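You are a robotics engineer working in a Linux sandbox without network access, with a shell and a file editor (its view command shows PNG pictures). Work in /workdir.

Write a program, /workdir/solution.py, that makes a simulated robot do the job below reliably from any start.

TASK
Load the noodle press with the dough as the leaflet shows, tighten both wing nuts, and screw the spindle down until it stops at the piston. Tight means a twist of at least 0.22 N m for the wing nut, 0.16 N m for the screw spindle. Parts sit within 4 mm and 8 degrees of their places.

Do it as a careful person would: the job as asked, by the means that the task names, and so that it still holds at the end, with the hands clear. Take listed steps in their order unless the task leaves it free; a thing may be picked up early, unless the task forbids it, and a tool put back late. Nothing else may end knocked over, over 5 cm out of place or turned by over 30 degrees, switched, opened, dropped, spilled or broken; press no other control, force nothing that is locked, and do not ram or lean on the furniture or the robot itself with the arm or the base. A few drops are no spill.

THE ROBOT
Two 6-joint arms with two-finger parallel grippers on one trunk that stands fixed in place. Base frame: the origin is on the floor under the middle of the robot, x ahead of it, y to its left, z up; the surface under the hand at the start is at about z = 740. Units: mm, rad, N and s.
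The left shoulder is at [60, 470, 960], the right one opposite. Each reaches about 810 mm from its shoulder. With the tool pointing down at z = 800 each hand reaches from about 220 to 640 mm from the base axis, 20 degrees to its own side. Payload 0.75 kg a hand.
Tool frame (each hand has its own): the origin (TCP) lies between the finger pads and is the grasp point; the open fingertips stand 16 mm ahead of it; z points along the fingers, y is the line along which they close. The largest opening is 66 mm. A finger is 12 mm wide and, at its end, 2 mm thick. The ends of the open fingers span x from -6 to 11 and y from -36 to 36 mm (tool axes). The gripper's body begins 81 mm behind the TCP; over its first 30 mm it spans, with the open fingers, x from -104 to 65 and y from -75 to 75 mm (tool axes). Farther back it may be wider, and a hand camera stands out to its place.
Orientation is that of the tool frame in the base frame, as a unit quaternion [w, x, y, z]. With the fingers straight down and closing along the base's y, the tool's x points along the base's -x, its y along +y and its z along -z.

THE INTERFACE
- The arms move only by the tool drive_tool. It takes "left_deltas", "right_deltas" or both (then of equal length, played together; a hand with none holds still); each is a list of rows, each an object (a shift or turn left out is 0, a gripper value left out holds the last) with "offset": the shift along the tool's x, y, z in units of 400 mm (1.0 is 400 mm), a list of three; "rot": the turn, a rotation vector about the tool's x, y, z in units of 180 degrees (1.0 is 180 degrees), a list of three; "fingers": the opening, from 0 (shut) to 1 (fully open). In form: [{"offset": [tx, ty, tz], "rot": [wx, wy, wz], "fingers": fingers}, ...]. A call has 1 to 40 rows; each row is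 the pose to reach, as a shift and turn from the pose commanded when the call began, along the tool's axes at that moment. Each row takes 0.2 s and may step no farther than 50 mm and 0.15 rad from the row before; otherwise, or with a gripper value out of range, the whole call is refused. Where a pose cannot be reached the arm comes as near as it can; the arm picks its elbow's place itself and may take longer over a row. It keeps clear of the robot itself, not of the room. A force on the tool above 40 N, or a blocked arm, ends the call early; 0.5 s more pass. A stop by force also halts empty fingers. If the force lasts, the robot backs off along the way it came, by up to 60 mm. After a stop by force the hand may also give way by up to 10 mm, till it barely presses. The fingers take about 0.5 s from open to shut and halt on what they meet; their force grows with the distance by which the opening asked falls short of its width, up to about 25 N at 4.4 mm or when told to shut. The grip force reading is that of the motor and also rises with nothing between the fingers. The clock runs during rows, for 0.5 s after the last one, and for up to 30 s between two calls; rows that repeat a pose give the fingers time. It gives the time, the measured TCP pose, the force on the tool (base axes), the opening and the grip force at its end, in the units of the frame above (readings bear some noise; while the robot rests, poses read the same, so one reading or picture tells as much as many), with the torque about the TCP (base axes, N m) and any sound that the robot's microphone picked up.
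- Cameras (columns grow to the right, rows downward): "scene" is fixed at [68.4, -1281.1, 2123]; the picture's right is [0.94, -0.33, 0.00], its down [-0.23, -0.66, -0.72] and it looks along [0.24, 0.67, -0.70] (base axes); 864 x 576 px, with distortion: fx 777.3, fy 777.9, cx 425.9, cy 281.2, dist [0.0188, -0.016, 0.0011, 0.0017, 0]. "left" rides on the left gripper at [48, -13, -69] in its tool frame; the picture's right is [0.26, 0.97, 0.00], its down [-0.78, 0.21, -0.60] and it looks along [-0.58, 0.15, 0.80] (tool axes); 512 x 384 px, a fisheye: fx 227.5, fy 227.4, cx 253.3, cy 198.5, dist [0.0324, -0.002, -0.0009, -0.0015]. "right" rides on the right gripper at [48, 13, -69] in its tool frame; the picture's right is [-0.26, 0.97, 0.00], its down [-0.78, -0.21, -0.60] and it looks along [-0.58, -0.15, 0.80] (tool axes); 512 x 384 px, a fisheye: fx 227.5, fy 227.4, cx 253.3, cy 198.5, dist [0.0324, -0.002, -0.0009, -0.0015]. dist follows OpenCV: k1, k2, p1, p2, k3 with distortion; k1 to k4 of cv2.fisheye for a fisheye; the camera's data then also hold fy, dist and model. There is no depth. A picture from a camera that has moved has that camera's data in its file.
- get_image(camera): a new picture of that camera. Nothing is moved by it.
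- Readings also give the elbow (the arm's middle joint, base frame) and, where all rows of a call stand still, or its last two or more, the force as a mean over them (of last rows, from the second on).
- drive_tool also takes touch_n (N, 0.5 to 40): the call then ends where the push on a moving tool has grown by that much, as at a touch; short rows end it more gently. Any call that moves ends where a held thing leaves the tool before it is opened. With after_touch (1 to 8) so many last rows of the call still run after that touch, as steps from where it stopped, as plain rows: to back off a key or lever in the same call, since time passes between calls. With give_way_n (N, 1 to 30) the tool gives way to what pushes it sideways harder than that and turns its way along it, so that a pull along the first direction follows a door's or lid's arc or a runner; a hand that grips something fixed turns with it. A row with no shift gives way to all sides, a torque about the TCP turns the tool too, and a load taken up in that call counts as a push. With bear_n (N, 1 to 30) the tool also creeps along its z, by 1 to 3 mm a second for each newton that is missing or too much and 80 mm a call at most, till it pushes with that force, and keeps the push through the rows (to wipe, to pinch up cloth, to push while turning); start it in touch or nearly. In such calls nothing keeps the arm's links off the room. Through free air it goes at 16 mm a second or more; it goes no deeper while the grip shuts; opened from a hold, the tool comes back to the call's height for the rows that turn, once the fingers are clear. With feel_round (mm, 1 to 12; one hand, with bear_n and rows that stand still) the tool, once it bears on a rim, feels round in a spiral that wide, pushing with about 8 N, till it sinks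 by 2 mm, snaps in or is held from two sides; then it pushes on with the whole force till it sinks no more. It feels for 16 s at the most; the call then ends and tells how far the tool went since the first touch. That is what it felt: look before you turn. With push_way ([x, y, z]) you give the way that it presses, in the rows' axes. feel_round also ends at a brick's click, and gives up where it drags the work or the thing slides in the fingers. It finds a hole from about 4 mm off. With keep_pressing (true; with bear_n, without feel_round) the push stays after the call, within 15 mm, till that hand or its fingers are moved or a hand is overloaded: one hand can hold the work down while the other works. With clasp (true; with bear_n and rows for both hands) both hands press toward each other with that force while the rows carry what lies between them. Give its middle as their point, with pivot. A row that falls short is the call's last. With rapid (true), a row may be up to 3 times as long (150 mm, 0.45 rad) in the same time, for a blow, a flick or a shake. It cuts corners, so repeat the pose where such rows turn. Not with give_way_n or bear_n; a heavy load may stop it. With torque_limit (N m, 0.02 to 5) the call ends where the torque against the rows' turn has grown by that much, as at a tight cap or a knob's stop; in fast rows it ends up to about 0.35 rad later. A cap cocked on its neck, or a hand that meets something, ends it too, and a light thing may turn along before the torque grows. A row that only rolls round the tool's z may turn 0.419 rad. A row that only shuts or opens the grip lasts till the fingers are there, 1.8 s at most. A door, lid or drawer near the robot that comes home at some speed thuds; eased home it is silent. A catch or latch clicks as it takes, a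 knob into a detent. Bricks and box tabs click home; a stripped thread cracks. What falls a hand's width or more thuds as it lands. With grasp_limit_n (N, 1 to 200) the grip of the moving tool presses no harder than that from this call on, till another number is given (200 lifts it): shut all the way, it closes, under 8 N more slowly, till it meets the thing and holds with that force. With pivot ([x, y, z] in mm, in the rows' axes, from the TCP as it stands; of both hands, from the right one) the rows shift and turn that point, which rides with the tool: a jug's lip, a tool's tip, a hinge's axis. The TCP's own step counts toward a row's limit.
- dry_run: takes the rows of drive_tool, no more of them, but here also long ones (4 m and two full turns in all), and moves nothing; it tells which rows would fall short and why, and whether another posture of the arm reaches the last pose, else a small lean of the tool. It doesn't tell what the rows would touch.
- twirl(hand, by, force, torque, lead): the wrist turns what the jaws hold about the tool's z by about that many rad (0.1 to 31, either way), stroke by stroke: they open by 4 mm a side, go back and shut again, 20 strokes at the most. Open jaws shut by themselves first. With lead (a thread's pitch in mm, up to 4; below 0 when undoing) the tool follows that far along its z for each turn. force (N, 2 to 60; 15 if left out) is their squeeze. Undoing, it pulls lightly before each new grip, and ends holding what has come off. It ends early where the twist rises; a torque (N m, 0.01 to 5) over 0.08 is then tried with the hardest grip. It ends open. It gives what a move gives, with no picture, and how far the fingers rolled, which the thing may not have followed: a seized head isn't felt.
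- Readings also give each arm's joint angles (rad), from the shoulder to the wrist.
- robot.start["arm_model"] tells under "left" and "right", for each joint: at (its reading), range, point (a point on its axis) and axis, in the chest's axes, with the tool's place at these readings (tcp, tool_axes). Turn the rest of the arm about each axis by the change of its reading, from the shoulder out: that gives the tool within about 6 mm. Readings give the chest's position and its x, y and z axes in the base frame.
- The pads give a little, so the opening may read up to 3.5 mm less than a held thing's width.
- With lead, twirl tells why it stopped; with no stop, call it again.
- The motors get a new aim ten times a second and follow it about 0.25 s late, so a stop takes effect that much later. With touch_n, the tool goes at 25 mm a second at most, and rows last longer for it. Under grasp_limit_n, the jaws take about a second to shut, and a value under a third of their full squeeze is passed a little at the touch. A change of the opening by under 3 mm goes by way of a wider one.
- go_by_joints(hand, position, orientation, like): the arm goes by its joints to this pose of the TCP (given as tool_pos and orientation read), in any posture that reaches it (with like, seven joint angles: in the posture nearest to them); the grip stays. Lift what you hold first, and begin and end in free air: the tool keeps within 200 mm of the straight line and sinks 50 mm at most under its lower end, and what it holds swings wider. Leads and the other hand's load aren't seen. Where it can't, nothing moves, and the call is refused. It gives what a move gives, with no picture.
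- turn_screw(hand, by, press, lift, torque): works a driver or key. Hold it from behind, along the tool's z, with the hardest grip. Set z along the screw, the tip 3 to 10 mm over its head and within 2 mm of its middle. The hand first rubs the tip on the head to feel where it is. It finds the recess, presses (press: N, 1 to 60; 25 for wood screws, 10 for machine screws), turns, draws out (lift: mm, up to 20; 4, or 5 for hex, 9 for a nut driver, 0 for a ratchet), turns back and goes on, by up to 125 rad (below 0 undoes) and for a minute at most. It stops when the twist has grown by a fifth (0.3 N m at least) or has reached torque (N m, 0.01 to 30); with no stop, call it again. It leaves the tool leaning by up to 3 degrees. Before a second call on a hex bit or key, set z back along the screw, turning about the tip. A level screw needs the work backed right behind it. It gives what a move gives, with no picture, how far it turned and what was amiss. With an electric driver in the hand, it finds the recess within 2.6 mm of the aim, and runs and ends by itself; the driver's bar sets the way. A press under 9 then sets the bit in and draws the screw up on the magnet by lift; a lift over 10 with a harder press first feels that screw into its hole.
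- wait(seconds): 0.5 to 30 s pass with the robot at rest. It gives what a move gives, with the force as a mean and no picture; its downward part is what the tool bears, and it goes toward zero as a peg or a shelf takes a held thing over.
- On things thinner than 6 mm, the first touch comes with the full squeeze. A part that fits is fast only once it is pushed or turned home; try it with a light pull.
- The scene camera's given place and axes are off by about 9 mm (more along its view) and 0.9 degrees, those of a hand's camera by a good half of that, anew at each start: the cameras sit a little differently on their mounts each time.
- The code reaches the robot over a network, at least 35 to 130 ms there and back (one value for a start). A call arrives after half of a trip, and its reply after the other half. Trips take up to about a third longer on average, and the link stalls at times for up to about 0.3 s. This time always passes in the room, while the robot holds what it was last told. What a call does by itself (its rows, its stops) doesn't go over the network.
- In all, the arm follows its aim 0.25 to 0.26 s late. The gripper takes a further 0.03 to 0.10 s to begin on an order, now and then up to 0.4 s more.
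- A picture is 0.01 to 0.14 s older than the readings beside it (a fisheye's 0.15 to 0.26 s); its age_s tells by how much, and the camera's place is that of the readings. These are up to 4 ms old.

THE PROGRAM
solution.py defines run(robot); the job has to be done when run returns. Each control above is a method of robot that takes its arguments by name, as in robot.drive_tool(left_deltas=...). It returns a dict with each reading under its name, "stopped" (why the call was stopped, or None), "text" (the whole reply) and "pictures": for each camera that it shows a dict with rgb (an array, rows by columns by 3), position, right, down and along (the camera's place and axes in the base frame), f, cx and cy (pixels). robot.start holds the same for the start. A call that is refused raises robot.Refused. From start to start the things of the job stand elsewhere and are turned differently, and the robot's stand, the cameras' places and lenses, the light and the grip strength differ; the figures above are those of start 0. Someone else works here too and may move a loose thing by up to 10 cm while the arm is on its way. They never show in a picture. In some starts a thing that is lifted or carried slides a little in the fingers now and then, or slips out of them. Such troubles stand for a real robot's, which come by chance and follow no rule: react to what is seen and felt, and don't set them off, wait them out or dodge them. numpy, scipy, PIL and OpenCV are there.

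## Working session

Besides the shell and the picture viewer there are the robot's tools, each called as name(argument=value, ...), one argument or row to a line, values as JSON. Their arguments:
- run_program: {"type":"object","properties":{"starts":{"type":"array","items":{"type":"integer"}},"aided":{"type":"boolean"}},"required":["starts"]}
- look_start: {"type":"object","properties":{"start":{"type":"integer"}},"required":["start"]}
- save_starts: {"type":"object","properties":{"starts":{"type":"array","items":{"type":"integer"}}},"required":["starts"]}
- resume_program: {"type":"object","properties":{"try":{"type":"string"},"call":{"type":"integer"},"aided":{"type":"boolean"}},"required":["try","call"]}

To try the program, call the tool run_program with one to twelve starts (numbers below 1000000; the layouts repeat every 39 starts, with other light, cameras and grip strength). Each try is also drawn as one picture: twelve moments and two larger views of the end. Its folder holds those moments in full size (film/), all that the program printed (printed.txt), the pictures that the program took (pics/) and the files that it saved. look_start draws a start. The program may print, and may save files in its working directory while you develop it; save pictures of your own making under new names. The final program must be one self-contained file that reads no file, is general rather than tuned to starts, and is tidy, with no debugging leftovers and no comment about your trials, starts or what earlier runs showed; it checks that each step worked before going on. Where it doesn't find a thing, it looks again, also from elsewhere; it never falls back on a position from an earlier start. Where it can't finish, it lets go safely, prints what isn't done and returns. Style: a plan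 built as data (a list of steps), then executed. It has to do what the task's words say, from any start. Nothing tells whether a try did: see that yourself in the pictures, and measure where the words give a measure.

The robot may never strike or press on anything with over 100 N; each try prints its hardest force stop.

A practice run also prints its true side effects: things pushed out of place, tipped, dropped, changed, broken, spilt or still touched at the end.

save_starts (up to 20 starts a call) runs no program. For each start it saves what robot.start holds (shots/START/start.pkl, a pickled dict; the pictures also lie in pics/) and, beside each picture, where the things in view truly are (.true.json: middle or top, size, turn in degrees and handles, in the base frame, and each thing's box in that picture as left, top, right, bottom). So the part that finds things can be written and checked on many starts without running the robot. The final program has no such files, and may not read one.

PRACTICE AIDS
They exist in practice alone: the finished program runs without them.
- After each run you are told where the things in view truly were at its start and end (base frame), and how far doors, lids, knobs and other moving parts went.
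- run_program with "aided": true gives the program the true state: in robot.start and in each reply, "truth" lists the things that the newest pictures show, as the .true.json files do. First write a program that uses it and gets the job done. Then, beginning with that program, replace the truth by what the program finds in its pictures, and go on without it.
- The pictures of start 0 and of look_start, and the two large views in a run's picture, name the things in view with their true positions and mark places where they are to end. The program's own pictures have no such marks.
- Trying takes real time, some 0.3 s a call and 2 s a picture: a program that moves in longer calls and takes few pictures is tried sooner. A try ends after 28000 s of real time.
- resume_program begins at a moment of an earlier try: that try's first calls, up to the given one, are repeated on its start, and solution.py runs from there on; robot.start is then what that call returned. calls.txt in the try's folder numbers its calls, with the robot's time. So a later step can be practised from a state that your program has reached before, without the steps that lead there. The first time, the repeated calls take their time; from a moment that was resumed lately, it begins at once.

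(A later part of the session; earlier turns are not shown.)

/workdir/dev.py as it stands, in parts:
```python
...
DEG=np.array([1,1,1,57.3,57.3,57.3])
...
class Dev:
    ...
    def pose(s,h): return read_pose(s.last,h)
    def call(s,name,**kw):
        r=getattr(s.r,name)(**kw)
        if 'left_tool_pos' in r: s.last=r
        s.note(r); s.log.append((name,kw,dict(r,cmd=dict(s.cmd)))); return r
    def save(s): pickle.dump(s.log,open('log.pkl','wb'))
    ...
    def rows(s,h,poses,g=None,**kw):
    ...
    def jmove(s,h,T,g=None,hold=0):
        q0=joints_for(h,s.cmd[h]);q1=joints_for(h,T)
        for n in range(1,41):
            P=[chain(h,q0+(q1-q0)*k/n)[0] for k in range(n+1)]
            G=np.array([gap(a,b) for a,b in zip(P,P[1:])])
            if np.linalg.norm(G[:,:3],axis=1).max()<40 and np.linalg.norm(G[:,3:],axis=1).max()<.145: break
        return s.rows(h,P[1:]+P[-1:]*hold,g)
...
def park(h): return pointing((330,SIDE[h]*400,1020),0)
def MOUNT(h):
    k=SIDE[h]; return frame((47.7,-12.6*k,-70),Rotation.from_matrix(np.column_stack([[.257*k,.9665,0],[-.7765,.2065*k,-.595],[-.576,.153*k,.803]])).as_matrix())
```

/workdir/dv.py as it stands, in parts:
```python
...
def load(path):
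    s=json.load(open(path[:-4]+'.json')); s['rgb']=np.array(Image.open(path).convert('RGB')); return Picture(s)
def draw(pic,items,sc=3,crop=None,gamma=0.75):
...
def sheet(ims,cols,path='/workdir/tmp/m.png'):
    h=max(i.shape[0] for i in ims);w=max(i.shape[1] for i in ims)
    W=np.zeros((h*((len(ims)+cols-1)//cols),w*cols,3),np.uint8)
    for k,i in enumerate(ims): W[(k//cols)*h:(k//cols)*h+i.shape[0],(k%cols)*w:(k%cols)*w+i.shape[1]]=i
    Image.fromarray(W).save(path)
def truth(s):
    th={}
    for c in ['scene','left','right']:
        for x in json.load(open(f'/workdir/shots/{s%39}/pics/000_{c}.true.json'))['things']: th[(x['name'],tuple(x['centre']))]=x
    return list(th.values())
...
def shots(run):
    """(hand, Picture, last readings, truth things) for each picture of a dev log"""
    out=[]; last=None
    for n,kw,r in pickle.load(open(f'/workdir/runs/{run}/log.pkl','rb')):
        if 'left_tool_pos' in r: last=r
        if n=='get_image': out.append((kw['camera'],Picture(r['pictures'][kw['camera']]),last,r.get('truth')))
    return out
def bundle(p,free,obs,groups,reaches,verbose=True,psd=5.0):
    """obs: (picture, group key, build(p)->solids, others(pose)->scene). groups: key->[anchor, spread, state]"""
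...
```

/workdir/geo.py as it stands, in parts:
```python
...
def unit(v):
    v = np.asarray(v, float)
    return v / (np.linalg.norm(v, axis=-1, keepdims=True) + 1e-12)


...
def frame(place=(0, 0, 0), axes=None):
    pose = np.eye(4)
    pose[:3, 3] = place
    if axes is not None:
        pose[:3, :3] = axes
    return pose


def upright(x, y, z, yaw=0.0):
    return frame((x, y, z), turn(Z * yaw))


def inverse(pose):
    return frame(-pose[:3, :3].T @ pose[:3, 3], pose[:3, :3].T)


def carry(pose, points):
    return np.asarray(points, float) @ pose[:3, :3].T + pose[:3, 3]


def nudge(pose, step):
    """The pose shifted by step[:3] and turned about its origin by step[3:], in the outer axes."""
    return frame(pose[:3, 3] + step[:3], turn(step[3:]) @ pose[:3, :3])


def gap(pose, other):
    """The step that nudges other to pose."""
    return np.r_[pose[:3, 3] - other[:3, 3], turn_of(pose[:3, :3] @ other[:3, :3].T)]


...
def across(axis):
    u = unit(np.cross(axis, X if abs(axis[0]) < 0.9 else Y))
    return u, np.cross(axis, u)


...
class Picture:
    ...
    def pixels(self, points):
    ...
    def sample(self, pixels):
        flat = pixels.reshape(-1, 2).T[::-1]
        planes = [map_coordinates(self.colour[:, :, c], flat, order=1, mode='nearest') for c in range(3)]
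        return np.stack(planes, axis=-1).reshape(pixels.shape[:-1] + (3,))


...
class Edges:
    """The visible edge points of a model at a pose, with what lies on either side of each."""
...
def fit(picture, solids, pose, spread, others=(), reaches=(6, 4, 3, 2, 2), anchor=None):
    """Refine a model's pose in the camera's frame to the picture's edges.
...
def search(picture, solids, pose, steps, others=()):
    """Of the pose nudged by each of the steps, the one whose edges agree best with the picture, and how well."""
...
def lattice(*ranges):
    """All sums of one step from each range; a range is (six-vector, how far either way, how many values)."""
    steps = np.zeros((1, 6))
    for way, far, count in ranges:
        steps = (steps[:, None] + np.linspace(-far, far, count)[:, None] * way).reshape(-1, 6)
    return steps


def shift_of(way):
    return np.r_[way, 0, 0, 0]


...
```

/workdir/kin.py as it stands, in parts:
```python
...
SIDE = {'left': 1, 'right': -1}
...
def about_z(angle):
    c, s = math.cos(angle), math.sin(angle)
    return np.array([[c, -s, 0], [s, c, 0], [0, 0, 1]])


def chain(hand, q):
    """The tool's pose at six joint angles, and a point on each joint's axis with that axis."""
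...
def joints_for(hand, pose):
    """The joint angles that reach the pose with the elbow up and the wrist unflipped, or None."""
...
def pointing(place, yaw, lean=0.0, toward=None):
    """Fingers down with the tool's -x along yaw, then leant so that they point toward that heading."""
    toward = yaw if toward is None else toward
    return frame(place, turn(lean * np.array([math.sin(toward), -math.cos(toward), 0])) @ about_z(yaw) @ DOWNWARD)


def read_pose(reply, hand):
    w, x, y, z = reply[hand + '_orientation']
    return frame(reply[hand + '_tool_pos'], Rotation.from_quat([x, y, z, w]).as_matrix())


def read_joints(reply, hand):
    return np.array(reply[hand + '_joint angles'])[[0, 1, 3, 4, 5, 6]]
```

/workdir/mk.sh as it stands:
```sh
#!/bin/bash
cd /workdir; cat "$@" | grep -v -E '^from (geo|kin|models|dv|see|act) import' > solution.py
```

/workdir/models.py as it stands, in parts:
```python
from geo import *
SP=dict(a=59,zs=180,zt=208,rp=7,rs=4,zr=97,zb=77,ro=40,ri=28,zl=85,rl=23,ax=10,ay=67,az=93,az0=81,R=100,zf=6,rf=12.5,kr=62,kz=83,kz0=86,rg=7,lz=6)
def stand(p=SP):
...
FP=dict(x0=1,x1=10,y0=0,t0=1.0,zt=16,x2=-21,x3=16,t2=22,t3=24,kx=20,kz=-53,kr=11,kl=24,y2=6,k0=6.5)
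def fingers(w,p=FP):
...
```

View /workdir/tmp/m.png

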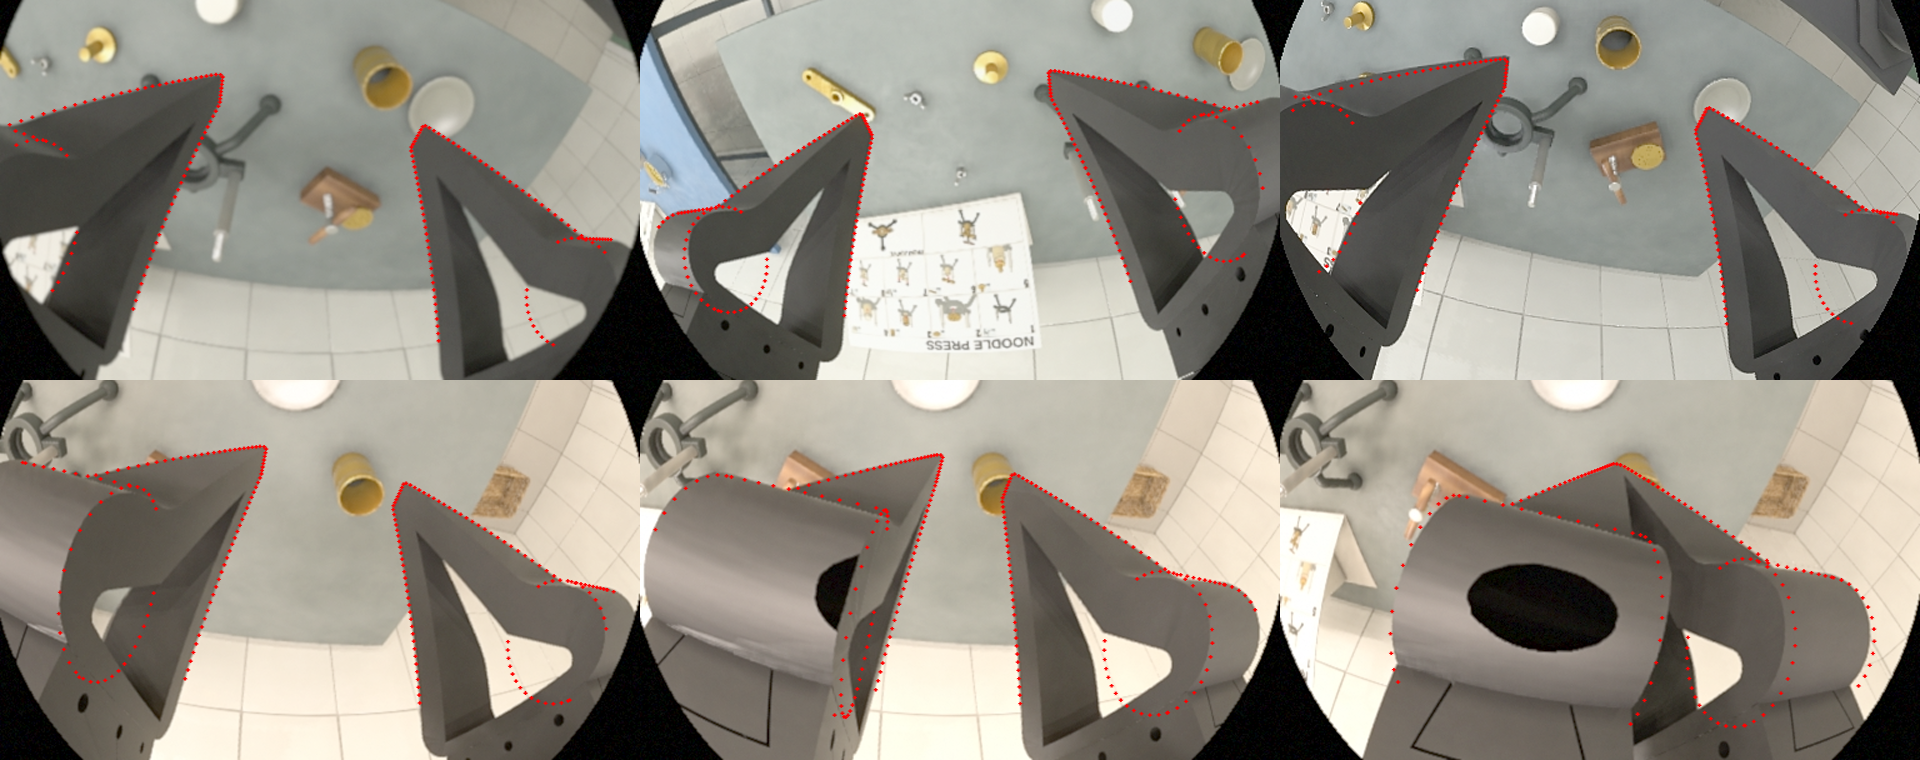

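```bash
cd /workdir; python3 - <<'E'
s=open('models.py').read()
import re
s=re.sub(r"FP=dict\(.*\)","FP=dict(x0=0.8, x1=10.75, y0=-0.14, t0=1.36, zt=16, x2=-21.15, x3=23.1, t2=22.00, t3=27.1, kx=19.3, kz=-49.6, kr=10.25, kl=25.40, y2=5.94, k0=7.13)",s)
s=s.replace("kr=62,kz=83,kz0=86,rg=7,lz=6","kr=58,kz=78,kz0=84,rg=7,lz=6")
s+='''
def mount_of(pic,h,w):
    T=inverse(MOUNT(h)); F=fingers(w)
    Tb,m=search(pic,F,T,lattice((shift_of(X),14,15),(shift_of(Y),12,13),(shift_of(Z),16,9)))
    T,sh,_=fit(pic,F,Tb,np.diag([5,5,5,.005,.005,.005]),anchor=T,reaches=(8,6,4,3,2,2))
    return inverse(T),sh
'''
s=s.replace("from geo import *","from dv import *")
open('models.py','w').write(s)
E
cat > tmp/a.py <<'E'
import sys,functools; sys.path.insert(0,'/workdir')
from dv import *; from models import *
obs=[];groups={};meta={}
def ring(s):
    t=[t for t in truth(s) if t['name']=='press stand'][0]; return upright(t['centre'][0]-25,t['centre'][1],740)
St=stand()
def add(pic,key,T0,others,far):
    A=T0.copy(); c=carry(T0,[0,0,90]); u,v=across(unit(c))
    T,m=search(pic,St,T0,lattice((shift_of(u),far,25),(shift_of(v),far,25)),others)
    T,sh,inf=fit(pic,St,T,np.diag([20,20,20,.05,.05,.05]),others,reaches=(10,8,8,6,4,3,2,2))
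    if sh>.45:
        sp=np.diag([30,30,30,.1,.1,.1]) if key[1]!='scene' else np.diag([30,30,30,.012,.012,.012])
        groups[key]=[T0,sp,np.linalg.solve(sp,gap(T,T0))]; obs.append((pic,key,stand,lambda T,o=others:o))
    else: print('skip',key,round(m,2),round(sh,2))
for s in (0,8,16,35):
    S=shots(f'006_start{s}'); M={}
    for h in SIDE:
        M[h],sh=mount_of([x for x in S if x[0]==h][0][1],h,66)
    for i,(h,pic,r,t) in enumerate(S):
        if h=='scene' or r[h+'_grip_width']<60: continue
        T0=inverse(read_pose(r,h)@M[h])@ring(s); v=unit(carry(T0,[0,0,90]))
        if r[h+'_tool_pos'][2]>960 and abs(v[0])<.45 and v[1]<0:
            add(pic,(s,h,i),T0,[(fingers(66),inverse(M[h]))],30); meta[s,h,i]=(r,M[h],ring(s))
for s in range(39):
    pic=load(f'shots/{s}/pics/000_scene.png'); T0=inverse(pic.told)@ring(s)
    if T0[2,3]<1300: add(pic,(s,'scene'),T0,[],36)
print(len(obs))
p=bundle(SP,[k for k in SP if k not in('zt',)],obs,groups,(6,5,4,3,2,2,2))
pickle.dump({k:(nudge(g[0],g[1]@g[2]),)+meta[k] for k,g in groups.items() if k in meta},open('tmp/views.pkl','wb'))
ims=[]
for pic,k,b,o in obs[3::16][:6]:
    g=groups[k]; e=Edges(pic,b(p),nudge(g[0],g[1]@g[2]),o(0)); c=(e.pixels.min(0)+e.pixels.max(0))/2
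    ims.append(draw(pic,[(e.pixels,(255,0,0))],2,(c[0]-130,c[1]-110,c[0]+130,c[1]+110)))
sheet(ims,3)
E
time python3 tmp/a.py
```

```text
skip (0, 'right', 41) 0.3 0.26
116
share 0.808 med 0.234
dict(a=58.05, zs=180.98, zt=208.00, rp=6.95, rs=3.51, zr=97.08, zb=77.69, ro=39.56, ri=27.77, zl=77.69, rl=21.53, ax=10.48, ay=67.26, az=94.59, az0=82.22, R=96.69, zf=6.81, rf=14.49, kr=59.93, kz=74.71, kz0=84.33, rg=7.10, lz=13.93)
{}
real	0m58.204s
user	0m57.770s
sys	0m0.682s
```

View /workdir/tmp/m.png

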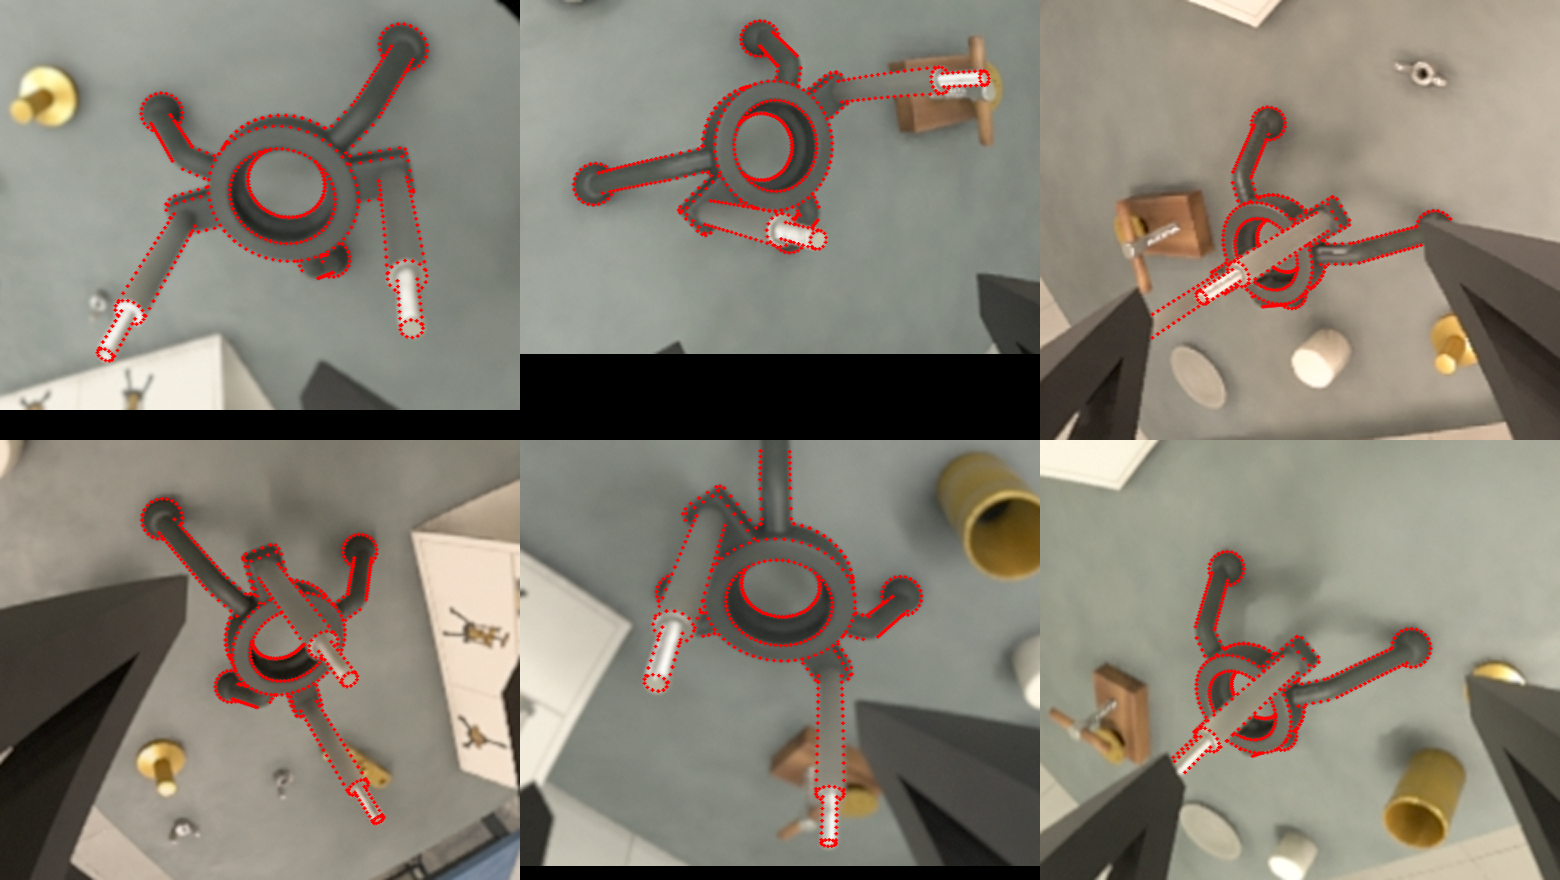

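```bash
cd /workdir; python3 - <<'E'
s=open('models.py').read()
import re
s=re.sub(r"SP=dict\(.*\)","SP=dict(a=58.05, zs=180.98, zt=208.00, rp=6.95, rs=3.51, zr=97.08, zb=77.69, ro=39.56, ri=27.77, zl=84, rl=21.53, ax=10.48, ay=67.26, az=94.59, az0=82.22, R=96.69, zf=6.81, rf=14.49, kr=59.93, kz=74.71, kz0=84.33, rg=7.10, lz=13.93)",s)
open('models.py','w').write(s)
E
cat > tmp/b.py <<'E'
import sys,functools; sys.path.insert(0,'/workdir')
from dv import *; from models import *
V=pickle.load(open('tmp/views.pkl','rb'))
for k,(T,r,M,S) in V.items():
    s,h,i=k
    if s not in (0,35): continue
    S=nudge(S,np.r_[.75,0,0,0,0,0]); true=S@inverse(T)@inverse(M); rd=read_pose(r,h); g=gap(true,rd); Rt=rd[:3,:3]
    q=read_joints(r,h); Rs=about_z(-SIDE[h]*q[0])
    print(s,h[0],'arm-axes',Rs.T@g[:3],Rs.T@g[3:]*57.3,'tool',Rt.T@g[3:]*57.3,'q',q)
E
python3 tmp/b.py
```

```text
0 l arm-axes [-0.84  1.21 -1.93] [ 0.53  1.08 -0.2 ] tool [0.79 0.78 0.5 ] q [ 0.79  0.25  1.5  -0.05  0.81 -1.06]
0 l arm-axes [-1.44  2.23 -0.62] [0.52 1.16 0.03] tool [0.69 1.07 0.04] q [ 0.66  0.67  0.7   0.04  1.55 -0.99]
0 l arm-axes [-1.56  2.38 -0.59] [ 0.98  0.99 -0.24] tool [-0.14  1.32  0.48] q [ 0.91  0.55  0.94  0.04  1.35 -0.61]
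0 l arm-axes [-0.17  2.72 -1.76] [ 1.08  1.36 -0.45] tool [-0.96  1.45  0.46] q [0.72 0.62 0.87 0.28 1.25 0.01]
0 l arm-axes [ 0.34  1.82 -2.43] [ 0.85  1.17 -0.88] tool [-0.87  1.21  0.81] q [0.6  0.3  1.46 0.35 0.92 0.18]
0 l arm-axes [-0.57  4.01  0.19] [1.07 1.14 0.13] tool [-1.32  0.82  0.23] q [ 0.82  0.47  1.1  -0.07  1.31  0.27]
0 l arm-axes [-0.18  4.14 -1.17] [ 1.01  1.33 -0.37] tool [-1.43  0.82  0.46] q [0.6  0.32 1.38 0.13 1.18 0.44]
0 l arm-axes [-1.23  4.13  0.28] [1.3  1.35 0.13] tool [-1.68  0.63  0.56] q [ 0.99  0.49  1.07 -0.14  1.18  0.5 ]
0 l arm-axes [-0.48  5.42 -1.35] [ 1.04  1.27 -0.26] tool [-1.55  0.28  0.54] q [0.67 0.3  1.36 0.03 1.16 0.77]
0 l arm-axes [-0.38  5.48 -0.28] [1.11 1.13 0.2 ] tool [-1.49  0.18  0.56] q [ 0.78  0.14  1.67 -0.27  0.87  0.83]
0 l arm-axes [-3.68  5.94 -0.89] [ 1.16  1.65 -0.27] tool [-1.48 -1.35  0.38] q [0.79 0.54 0.89 0.13 1.42 1.75]
0 l arm-axes [-4.54  4.67 -1.86] [ 1.19  1.53 -0.47] tool [-1.05 -1.61  0.56] q [0.82 0.37 1.2  0.2  1.21 1.98]
0 r arm-axes [-1.39  1.57 -6.16] [-5.99  1.19  5.57] tool [-3.    1.08 -7.62] q [ 0.74  0.41  1.13  0.21  1.02 -1.96]
0 r arm-axes [-0.42  0.49 -4.32] [-6.14  3.29  5.21] tool [-2.66  1.39 -8.17] q [ 0.95  0.4   1.29 -0.21  0.87 -1.77]
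0 r arm-axes [-0.68  0.71 -3.71] [-5.67  2.12  5.65] tool [-1.6   2.36 -7.77] q [ 0.79  0.43  1.19  0.    0.98 -1.32]
0 r arm-axes [ 0.47  0.26 -1.96] [-5.04  3.71  4.92] tool [-1.08  2.75 -7.39] q [ 0.92  0.48  1.03 -0.31  1.2  -1.22]
0 r arm-axes [-0.07 -1.12 -1.88] [-2.87  2.23  5.56] tool [ 0.73  3.27 -5.73] q [ 0.92  0.71  0.58 -0.03  1.81 -0.68]
0 r arm-axes [ 2.04 -0.27 -1.78] [-6.    3.47  5.24] tool [ 0.13  2.27 -8.38] q [ 0.92  0.16  1.64 -0.35  0.73 -0.46]
0 r arm-axes [ 0.42 -2.48 -2.66] [-4.4   1.01  6.06] tool [ 2.57 -0.28 -7.1 ] q [0.68 0.44 1.1  0.08 1.26 0.71]
0 r arm-axes [-0.26 -0.64 -6.33] [-5.56 -0.3   5.93] tool [ 2.18 -0.43 -7.82] q [0.63 0.4  1.25 0.36 0.91 1.01]
0 r arm-axes [-0.63 -2.41 -6.01] [-5.03 -0.16  6.21] tool [ 2.54 -1.15 -7.49] q [0.78 0.34 1.29 0.29 1.12 1.02]
0 r arm-axes [-0.2  -2.21 -3.88] [-5.48  1.08  6.13] tool [ 1.96 -1.2  -7.97] q [0.78 0.29 1.45 0.05 0.9  1.17]
0 r arm-axes [ 0.36 -5.46 -0.87] [-3.9   2.36  6.05] tool [ 2.36 -2.11 -6.89] q [ 1.03  0.44  1.18 -0.09  1.33  1.33]
35 l arm-axes [-2.38  0.71  1.22] [-0.47 -0.1  -1.84] tool [-0.5  -1.11  1.46] q [ 0.58  0.46  1.13  0.19  1.11 -2.2 ]
35 l arm-axes [-2.6   0.39 -0.25] [-0.8   0.62 -1.84] tool [-0.16 -1.32  1.62] q [ 0.73  0.47  1.06 -0.21  1.32 -1.87]
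35 l arm-axes [0.61 0.71 2.56] [-0.24 -0.35 -1.58] tool [ 0.68 -0.8   1.26] q [ 0.49  0.32  1.5   0.39  0.8  -1.15]
35 l arm-axes [-0.15  1.1   2.83] [-0.21 -0.43 -1.71] tool [ 0.75 -0.66  1.47] q [ 0.55  0.51  1.04  0.3   1.11 -0.81]
35 l arm-axes [0.63 1.79 2.13] [-0.65  0.42 -2.15] tool [1.01 0.4  2.  ] q [ 0.6   0.68  0.69 -0.01  1.6  -0.  ]
35 l arm-axes [-2.02  4.14  1.28] [ 0.21  0.5  -1.58] tool [0.12 0.72 1.5 ] q [ 0.81  0.73  0.72 -0.19  1.12  1.16]
35 l arm-axes [-0.57  4.48  1.47] [ 0.27  0.14 -1.47] tool [-0.1   0.71  1.32] q [0.66 0.55 1.12 0.14 0.83 1.23]
35 l arm-axes [-1.83  4.49  2.26] [-0.76  0.67 -1.86] tool [-0.07  1.2   1.74] q [ 0.95  0.6   0.87 -0.14  1.47  1.26]
35 l arm-axes [-1.6   4.22  1.97] [-0.49  0.74 -1.75] tool [-0.27  1.06  1.63] q [ 0.91  0.57  0.93 -0.11  1.38  1.29]
35 l arm-axes [-1.57  4.99  0.65] [ 0.14  0.54 -1.56] tool [-0.24  0.78  1.44] q [ 0.83  0.24  1.54 -0.09  0.82  1.35]
35 l arm-axes [-3.13  3.63  0.6 ] [ 0.34  0.44 -1.48] tool [-0.08  0.5   1.5 ] q [ 0.87  0.35  1.25 -0.2   1.01  1.44]
35 l arm-axes [-3.62  2.63  0.98] [-0.07  0.73 -1.69] tool [-0.47  0.52  1.71] q [ 0.89  0.56  0.88 -0.21  1.39  1.77]
35 r arm-axes [-1.06  2.53 -5.28] [-2.79  2.62 -2.05] tool [-3.77  1.43  1.61] q [ 0.46  0.55  1.02  0.32  1.21 -2.3 ]
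35 r arm-axes [-1.    2.34 -5.67] [-2.43  2.27 -1.34] tool [-2.56  2.43  0.61] q [ 0.65  0.47  1.23  0.28  0.99 -1.87]
35 r arm-axes [2.7  2.15 0.56] [-2.22  0.25 -2.51] tool [-1.18  3.03  0.84] q [ 0.84  0.5   1.06 -0.39  1.07 -1.58]
35 r arm-axes [ 1.84  0.53 -2.02] [-2.16  0.99 -3.11] tool [-0.74  3.49  1.61] q [ 0.78  0.7   0.68 -0.12  1.27 -1.41]
35 r arm-axes [ 1.72 -0.76 -1.87] [-2.85  0.87 -2.57] tool [0.35 3.7  1.3 ] q [ 0.9   0.59  0.96 -0.13  1.24 -1.15]
35 r arm-axes [ 1.66 -1.1   0.01] [-3.07  0.52 -3.37] tool [1.43 3.62 2.43] q [ 0.87  0.68  0.72 -0.18  1.5  -0.93]
35 r arm-axes [ 1.8   2.88 -4.97] [-2.44  1.9  -1.22] tool [1.77 2.82 0.08] q [ 0.66  0.41  1.28  0.29  0.88 -0.58]
35 r arm-axes [ 4.44  1.82 -0.48] [-2.12  0.59 -0.94] tool [ 1.83  1.43 -0.56] q [ 0.82  0.21  1.65 -0.28  0.68 -0.23]
35 r arm-axes [ 2.09 -2.17 -4.65] [-3.08  1.46 -2.11] tool [3.88 0.06 1.01] q [0.8  0.5  1.09 0.16 1.17 0.27]
35 r arm-axes [ 2.84 -1.99 -3.28] [-2.79  1.47 -2.59] tool [ 3.72 -0.85  1.45] q [0.62 0.52 0.98 0.12 1.25 0.54]
35 r arm-axes [ 2.66 -4.05 -3.51] [-3.02  1.15 -2.16] tool [ 3.52 -1.32  0.98] q [0.8  0.51 1.11 0.06 1.15 0.63]
35 r arm-axes [ 1.96 -3.07 -3.72] [-2.72  1.47 -2.92] tool [ 2.48 -3.02  1.69] q [0.69 0.71 0.71 0.09 1.31 1.2 ]
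```

```bash
cd /workdir; cat > tmp/b.py <<'E'
import sys,functools; sys.path.insert(0,'/workdir')
from dv import *; from models import *
from scipy.optimize import least_squares
V=pickle.load(open('tmp/views.pkl','rb'))
for mode in ['joints','joints+mount','joints+mount+sag']:
  print(mode)
  for s in (0,8,16,35):
    for h in SIDE:
        D=[(T,r,M,nudge(S,np.r_[.75,0,0,0,0,0])) for k,(T,r,M,S) in V.items() if k[:2]==(s,h)]
        def f(x,raw=False):
            o=[]
            for T,r,M,S in D:
                q=read_joints(r,h); rd=read_pose(r,h); F,pts,ax=chain(h,q); dq=x[:6]/57.3
                if 'sag' in mode:
                    com=carry(F,[-10,0,-110]); tau=np.cross(com-pts,-Z); tau=np.sum(tau*ax,1)
                    dq=dq+tau*np.array([0,x[12]/500,x[13]/300,x[14]/100,x[15]/100,0])/57.3
                P=chain(h,q+dq)[0]@inverse(F)@rd@nudge(M,x[6:12]/DEG*('mount' in mode))
                g=gap(P@T@frame((0,0,130)),S@frame((0,0,130)))*DEG; o.append(g)
            if raw: return np.array(o)
            return np.r_[(np.array(o)*[2,2,2,4,4,4]).ravel(),x[:6]/5,x[6:9]/1,x[9:12]/.5,x[12:]/2]
        r=least_squares(f,np.zeros(16)); print(s,h[0],r.x[:6],r.x[6:12] if 'mount' in mode else '',r.x[12:] if 'sag' in mode else '','rms',np.sqrt((f(r.x,1)**2).mean(0)))
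E
python3 tmp/b.py
```

```text
joints
0 l [ 0.09  0.57 -1.02 -1.21  1.67  0.25]   rms [1.13 2.05 0.74 0.26 0.17 0.27]
0 r [ 0.56  0.7  -0.64 -2.47  1.34 -5.78]   rms [1.95 0.85 1.2  0.6  0.23 0.08]
8 l [ 1.35  0.68 -0.89 -4.25  0.83 -0.12]   rms [1.34 1.17 0.47 0.21 0.18 0.21]
8 r [ 2.53 -0.04  0.52 -5.94 -1.54  5.72]   rms [1.98 1.58 1.   0.35 0.38 0.18]
16 l [ 0.72 -0.34  0.67 -1.69 -1.14  2.81]   rms [1.97 1.94 1.23 0.3  0.27 0.13]
16 r [-1.03 -0.24  0.02  2.14  0.69 -2.81]   rms [1.72 1.56 0.78 0.26 0.36 0.21]
35 l [-0.57  0.11 -0.69  1.09  1.05 -2.42]   rms [1.47 1.48 0.5  0.25 0.19 0.17]
35 r [ 1.1   1.   -1.17 -3.94  1.17  3.57]   rms [2.13 0.84 0.91 0.4  0.31 0.17]
joints+mount
0 l [ 0.05  0.45 -0.83 -1.    1.79  0.  ] [-1.91  0.26  0.4  -0.1  -0.28  0.03]  rms [0.3  0.37 0.59 0.16 0.15 0.11]
0 r [ 0.64  0.9  -0.98 -2.71  1.69 -5.6 ] [-1.94 -0.23 -0.56 -0.34 -0.03 -0.08]  rms [0.44 0.69 0.72 0.31 0.13 0.07]
8 l [ 1.44  0.76 -0.65 -4.45  0.57  0.22] [-1.46  0.09 -2.06  0.09 -0.08  0.07]  rms [0.55 0.38 0.41 0.13 0.19 0.13]
8 r [ 2.28  0.52 -0.28 -5.62 -0.97  5.35] [-1.37  0.31 -1.37 -0.01 -0.33 -0.05]  rms [0.54 0.41 0.43 0.15 0.29 0.26]
16 l [ 0.55  0.25 -0.21 -1.48 -0.4   2.55] [-1.39 -0.48 -1.36 -0.23 -0.42  0.14]  rms [0.69 0.88 0.52 0.15 0.26 0.19]
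16 r [-1.02  0.1  -0.37  1.97  1.07 -2.32] [-1.48  0.47 -1.08  0.03 -0.27 -0.19]  rms [0.61 0.66 0.63 0.15 0.22 0.11]
35 l [-0.46 -0.18 -0.1   1.02  0.64 -2.31] [-1.82  0.45  0.41  0.01 -0.11 -0.01]  rms [0.27 0.27 0.28 0.19 0.17 0.16]
35 r [ 1.04  0.88 -0.97 -3.96  1.17  3.81] [-2.42 -0.12 -0.15 -0.07 -0.01 -0.18]  rms [0.6  0.81 0.75 0.36 0.26 0.08]
joints+mount+sag
0 l [ 0.08  1.12 -2.19 -1.03  1.93 -0.  ] [-1.83  0.56  0.19 -0.03 -0.31 -0.02] [-0.53  1.05 -0.02 -0.04] rms [0.22 0.36 0.3  0.19 0.13 0.11]
0 r [ 0.66  2.17 -0.86 -2.75  1.64 -5.59] [-1.8  -0.38 -0.79 -0.39 -0.07 -0.06] [-1.14 -0.24 -0.19  0.36] rms [0.34 0.63 0.5  0.28 0.13 0.08]
8 l [ 1.42  0.81 -0.73 -4.41  0.67  0.19] [-1.56  0.07 -1.04  0.13 -0.11  0.08] [-0.08 -0.09  0.43  0.53] rms [0.51 0.39 0.46 0.11 0.16 0.12]
8 r [ 2.28  0.19 -0.4  -5.61 -0.88  5.36] [-1.47  0.31 -0.5  -0.03 -0.36 -0.06] [0.25 0.08 0.41 0.09] rms [0.48 0.43 0.41 0.15 0.3  0.26]
16 l [ 0.53 -0.2  -0.84 -1.45 -0.26  2.53] [-1.56 -0.5  -0.54 -0.23 -0.4   0.15] [ 0.29  0.63  0.27 -0.27] rms [0.68 0.87 0.45 0.14 0.27 0.19]
16 r [-1.03 -0.25 -1.72  1.99  1.19 -2.34] [-1.61  0.39 -0.55 -0.02 -0.26 -0.18] [ 0.31  1.25  0.27 -0.27] rms [0.63 0.65 0.56 0.16 0.2  0.1 ]
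35 l [-0.46  0.05 -0.33  1.03  0.66 -2.32] [-1.77  0.44  0.07  0.   -0.1  -0.02] [-0.18  0.19 -0.15 -0.11] rms [0.28 0.29 0.26 0.19 0.16 0.16]
35 r [ 1.05  2.23 -2.11 -4.01  1.26  3.8 ] [-2.09 -0.05 -1.54 -0.08 -0.08 -0.15] [-0.98  0.78 -0.52 -0.12] rms [0.53 0.78 0.36 0.34 0.23 0.07]
```

```bash
cd /workdir; python3 - <<'E'
s=open('models.py').read()
import re
s=re.sub(r"FP=dict\(.*\)","FP=dict(x0=-0.9, x1=9.05, y0=-0.14, t0=1.36, zt=15.3, x2=-23.1, x3=21.55, t2=22.00, t3=27.4, kx=17.6, kz=-50.3, kr=10.25, kl=25.40, y2=6.0, k0=7.13)",s)
open('models.py','w').write(s)
E
cat > exp.py <<'E'
def run(robot):
    d=Dev(robot); d.loud=False
    for h in SIDE: d.jmove(h,park(h))
    cam=np.array(robot.start['pictures']['scene']['position'])
    p=np.array([430,230,930.]); v=unit(cam-p)
    z=unit(-Z+v*v[2]); 
    for ax in (np.column_stack([np.cross(v,z),v,z]),np.column_stack([v,np.cross(z,v),z]),np.column_stack([-v,np.cross(z,-v),z])):
        T=frame(p,ax); print(joints_for('left',T))
        if abs(joints_for('left',T)[5])<3:
            d.jmove('left',T,g=1,hold=1); d.pic('scene')
    d.jmove('left',park('left'))
    # friction and sag: steps of one joint at a time, and of all
    h='right'
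    for T in (pointing((430,-130,1000),.7,.3),pointing((400,-330,850),.3),pointing((470,-110,960),.7)):
        d.jmove(h,T); q0=joints_for(h,T)
        for k in (.06,.07,.075,.075,.06,.05,.04,.03,.02,0,-.06,-.05,-.04,-.03,-.02,0):
            q=q0+k*np.array([1,-1,1,1,1,1]); d.rows(h,[chain(h,q)[0]]); print(k,np.round((joints_for(h,d.pose(h))-q)*1000,1),np.round((read_joints(d.last,h)-q)*1000),d.last['right_force'],d.last['right_wrist_torque'])
        d.call('wait',seconds=3); print('w',np.round((joints_for(h,d.pose(h))-q)*1000,1))
    d.save()
E
./mk.sh geo.py kin.py dev.py exp.py
```

```text
(no output)
```

run_program(
  starts=[35],
  aided=true,
)

```text
start 35: the program crashed; ended at 59 s after 47 calls; force stops 0; side effects: none; picture: runs/007_start35/film.png
truly, at the start (base frame, mm): noodle disc middle [648.0, 314.0, 782.0], turned 119.0 degrees; press barrel middle [415.0, -7.0, 775.0], turned -67.0 degrees; rice dough roll middle [397.0, 212.0, 762.0], turned -165.0 degrees; piston middle [459.0, -99.0, 762.0], turned -13.0 degrees; bridge bar middle [446.0, -324.0, 750.0], turned -3.0 degrees; wing nut middle [490.0, -216.0, 752.0], turned -82.0 degrees; wing nut middle [564.0, -348.0, 752.0], turned 109.0 degrees; screw spindle middle [677.0, 261.0, 786.0], turned 29.0 degrees; press stand middle [594.0, 20.0, 844.0], turned -90.0 degrees
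truly, at the end (base frame, mm): noodle disc middle [648.0, 314.0, 782.0], turned 119.0 degrees; press barrel middle [415.0, -7.0, 775.0], turned -67.0 degrees; rice dough roll middle [397.0, 212.0, 762.0], turned -165.0 degrees; piston middle [459.0, -99.0, 762.0], turned -13.0 degrees; bridge bar middle [446.0, -324.0, 750.0], turned -3.0 degrees; wing nut middle [490.0, -216.0, 752.0], turned -82.0 degrees; wing nut middle [564.0, -348.0, 752.0], turned 109.0 degrees; screw spindle middle [677.0, 261.0, 786.0], turned 29.0 degrees; press stand middle [594.0, 20.0, 844.0], turned -90.0 degrees; steel saucer middle [470.0, 340.0, 745.0], turned 90.0 degrees; leaflet middle [864.0, -173.0, 873.0], turned -99.0 degrees; parts block middle [663.0, 288.0, 760.0], turned -61.0 degrees
 -5.5   7.6  -3.6 -14.4] [ -5.   8.  -9.   9.  -4. -16.] [5.9, 1.3, -1.4] [0.03, -0.04, 0.1]
0.075 [ -4.3   5.2  -5.2   7.6  -3.7 -14.3] [ -5.   7.  -7.   9.  -4. -16.] [4.4, 1.7, -1.5] [-0.01, -0.06, 0.12]
0.06 [ 5.2 -4.6  2.3 10.8  4.2 -2. ] [ 6. -3.  1. 10.  4. -1.] [-5.6, -1.7, 1.3] [-0.01, 0.09, 0.03]
0.05 [ 3.  -4.9 -0.5 14.8 10.7  1.6] [ 4. -3. -3. 13. 10.  2.] [-4.4, -2.4, 0.4] [-0.01, 0.11, -0.07]
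0.04 [-1.7 -6.4  4.  19.3  5.1 -8.4] [-2. -6.  2. 19.  6. -9.] [-4.7, -2.3, 0.6] [-0.03, 0.07, -0.09]
0.03 [ 2.6 -6.9  4.8 14.9  3.7 -3.5] [ 3. -4.  1. 14.  4. -2.] [-3.5, -0.9, 1.9] [-0.02, 0.09, -0.11]
0.02 [ 6.1 -7.5  3.4 11.1  6.4  0.3] [ 6. -7.  2. 11.  6. -3.] [-4.6, -2.0, 0.5] [-0.01, 0.09, -0.07]
0 [ 2.  -6.4  6.6 16.7  2.7 -1.4] [ 2. -6.  5. 17.  3. -4.] [-4.4, -2.1, 0.5] [-0.01, 0.09, -0.09]
-0.06 [  1.9 -12.6  13.5  20.3   3.6  -2.3] [  2. -10.  11.  20.   3.  -1.] [-5.1, -1.3, 0.3] [0.06, 0.09, -0.09]
-0.05 [-1.9  0.1  1.4  9.3 -8.7 -5.4] [-2.  2. -1. 10. -8. -8.] [1.9, -0.2, -0.6] [0.02, -0.07, 0.09]
-0.04 [ -6.1   8.7  -4.4  14.4  -3.3 -15.1] [ -7.  10.  -7.  14.  -1. -18.] [3.4, 0.4, -1.4] [-0.03, -0.06, 0.08]
-0.03 [ -4.4   9.4  -2.6  12.   -4.5 -12.5] [ -5.  11.  -5.  13.  -4. -16.] [5.4, 2.0, -2.5] [-0.03, -0.09, 0.1]
-0.02 [ -4.6   8.5  -3.1  11.5  -6.5 -10.5] [ -4.  11.  -7.  11.  -5. -12.] [5.3, 1.4, -2.3] [0.01, -0.11, 0.07]
0 [ -3.4  14.5  -7.4  11.1  -5.  -15.7] [ -4.  17. -11.  12.  -4. -18.] [4.9, 1.8, -2.0] [-0.02, -0.11, 0.11]
w [ -3.9  11.9  -4.5  14.2  -3.8 -16. ]
Traceback (most recent call last):
  File "solution.py", line 534, in run
    q=q0+k*np.array([1,-1,1,1,1,1]); d.rows(h,[chain(h,q)[0]]); print(k,np.round((joints_for(h,d.pose(h))-q)*1000,1),np.round((read_joints(d.last,h)-q)*1000),d.last['right_force'],d.last['right_wrist_torque'])
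                                     ~~~~~~^^^^^^^^^^^^^^^^^^^
  File "solution.py", line 501, in rows
    r=s.call('drive_tool',**{h+'_deltas':rows},**kw)
  File "solution.py", line 487, in call
    r=getattr(s.r,name)(**kw)
Refused: row 1 steps farther than a row can; nothing moved
```

```bash
cd /workdir; grep -v '^ ' runs/007_start35/printed.txt | head -24 | cut -c1-110; cat > tmp/a.py <<'E'
import sys; sys.path.insert(0,'/workdir')
from dv import *; from models import *
ims=[]
for (h,pic,r,t),ax in zip(shots('007_start35'),(0,1,1)):
    T=inverse(pic.told)@read_pose(r,'left')
    F=fingers(66)
    Tb,m=search(pic,F,T,lattice((shift_of(X),30,31),(shift_of(Y),30,31)))
    T,sh,_=fit(pic,F,Tb,np.diag([5,5,5,.02,.02,.02]))
    u,v=np.meshgrid(np.arange(-150,150,.4),np.arange(-260,30,.4))
    P=np.zeros(u.shape+(3,));P[...,ax]=u;P[...,2]=v
    im=(255*(pic.sample(pic.pixels(carry(T,P.reshape(-1,3))).reshape(u.shape+(2,)))/255)**.55).astype(np.uint8).copy()
    for k in range(-150,150,25): im[::3,int((k+150)/.4)]=(255,0,0) if k%50==0 else (0,0,255)
    for k in range(-250,30,25): im[int((k+260)/.4),::3]=(255,0,0) if k%50==0 else (0,0,255)
    ims.append(im)
sheet(ims[:2],2)
E
python3 tmp/a.py
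```

```text
[ 0.72  0.81  0.91 -0.37  2.07  1.01]
[ 0.72  0.81  0.91 -0.37  2.07 -0.56]
[ 0.72  0.81  0.91 -0.37  2.07  2.58]
0.06 [  1.8  19.4 -14.1  -3.8   2.3  -2.5] [  1.  22. -16.  -2.   5.  -3.] [4.7, 6.2, 1.0] [0.06, -0.08, 0.03]
0.07 [-4.6 11.3 -0.9 -1.1 -4.2 -5.7] [-6. 13. -4. -0. -4. -8.] [5.5, 4.2, 0.8] [0.0, -0.1, 0.05]
0.075 [-4.2 13.5 -4.2 -1.7 -2.  -6.2] [-5. 16. -7. -1. -2. -8.] [4.3, 4.2, -0.2] [0.05, -0.09, 0.05]
0.075 [-4.  13.2 -3.9 -1.8 -2.2 -6. ] [-4. 14. -7. -1.  0. -6.] [4.5, 4.1, -0.2] [0.02, -0.11, 0.04]
0.06 [ 1.7 -3.3  8.9  5.9  8.1  1.4] [ 1. -1.  5.  5. 10. -0.] [-3.3, -3.0, -2.5] [0.01, 0.11, -0.05]
0.05 [ 2.4 -8.4  5.7  2.2  9.6  4.8] [ 2. -7.  6.  3.  8.  3.] [-3.2, -3.8, -1.1] [-0.05, 0.1, -0.05]
0.04 [-0.2 -4.6  1.8  7.4 12.7  0.8] [ 0. -3.  2.  7. 11.  1.] [-4.3, -4.5, -1.6] [-0.02, 0.1, -0.09]
0.03 [ 6.8 -7.8  7.1 -2.3  7.7 11.8] [ 6. -6.  5. -0.  7. 10.] [-4.9, -3.6, -0.5] [0.01, 0.09, -0.05]
0.02 [ 2.  -7.5  5.7  5.5 10.6  7.6] [ 2. -6.  3.  6. 10.  6.] [-4.9, -4.1, -1.5] [-0.01, 0.13, -0.07]
0 [ 0.  -6.9 10.9  7.3  4.6  2.7] [ 0. -7. 10.  9.  3.  1.] [-5.3, -4.9, -1.1] [-0.02, 0.14, -0.05]
-0.06 [ 0.9 -6.3 11.3  5.8  9.  10.8] [ 0. -4.  8.  8. 11.  9.] [-5.6, -4.7, -1.7] [0.0, 0.14, -0.06]
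-0.05 [-5.7  8.6 -6.9  7.   0.8 -5.8] [-6. 10. -8.  7. -2. -5.] [3.9, 3.7, 2.4] [0.03, -0.06, 0.01]
-0.04 [-4.5 17.5 -8.6  3.7 -0.2 -6. ] [ -4.  20. -11.   4.   2.  -6.] [6.4, 5.0, 0.3] [0.05, -0.1, 0.06]
-0.03 [-2.6 17.9 -6.8 -2.7  0.8 -6.6] [-2. 19. -8. -3.  0. -6.] [6.3, 5.1, 0.0] [0.02, -0.07, 0.07]
-0.02 [-2.4 19.2 -9.9 -1.9  0.5 -5.3] [ -3.  22. -13.  -1.   1.  -7.] [6.5, 5.5, -0.2] [-0.03, -0.13, 0.08]
0 [-2.4 16.1 -6.8  3.   1.5 -4.8] [-2. 18. -9.  4.  2. -4.] [6.4, 5.5, 0.5] [0.0, -0.12, 0.05]
w [-1.6 15.4 -6.7  3.7  4.  -4.3]
0.06 [ -3.9  10.1 -15.3   7.9   1.9 -13.2] [ -4.  12. -17.   8.   0. -15.] [5.0, 1.9, -1.4] [0.01, -0.09, 0.09
0.07 [ -6.9   5.3  -8.6   7.5  -0.2 -11.6] [ -7.   8. -13.   7.   1. -13.] [5.0, 2.4, -1.8] [0.0, -0.09, 0.08]
0.075 [ -4.4   5.4  -5.5   7.6  -3.6 -14.4] [ -5.   8.  -9.   9.  -4. -16.] [5.9, 1.3, -1.4] [0.03, -0.04, 0.1
0.075 [ -4.3   5.2  -5.2   7.6  -3.7 -14.3] [ -5.   7.  -7.   9.  -4. -16.] [4.4, 1.7, -1.5] [-0.01, -0.06, 0.Traceback (most recent call last):
  File "/workdir/tmp/a.py", line 4, in <module>
    for (h,pic,r,t),ax in zip(shots('007_start35'),(0,1,1)):
                              ~~~~~^^^^^^^^^^^^^^^
  File "/workdir/dv.py", line 31, in shots
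    for n,kw,r in pickle.load(open(f'/workdir/runs/{run}/log.pkl','rb')):
                              ~~~~^^^^^^^^^^^^^^^^^^^^^^^^^^^^^^^^^^^^^
FileNotFoundError: [Errno 2] No such file or directory: '/workdir/runs/007_start35/log.pkl'
```

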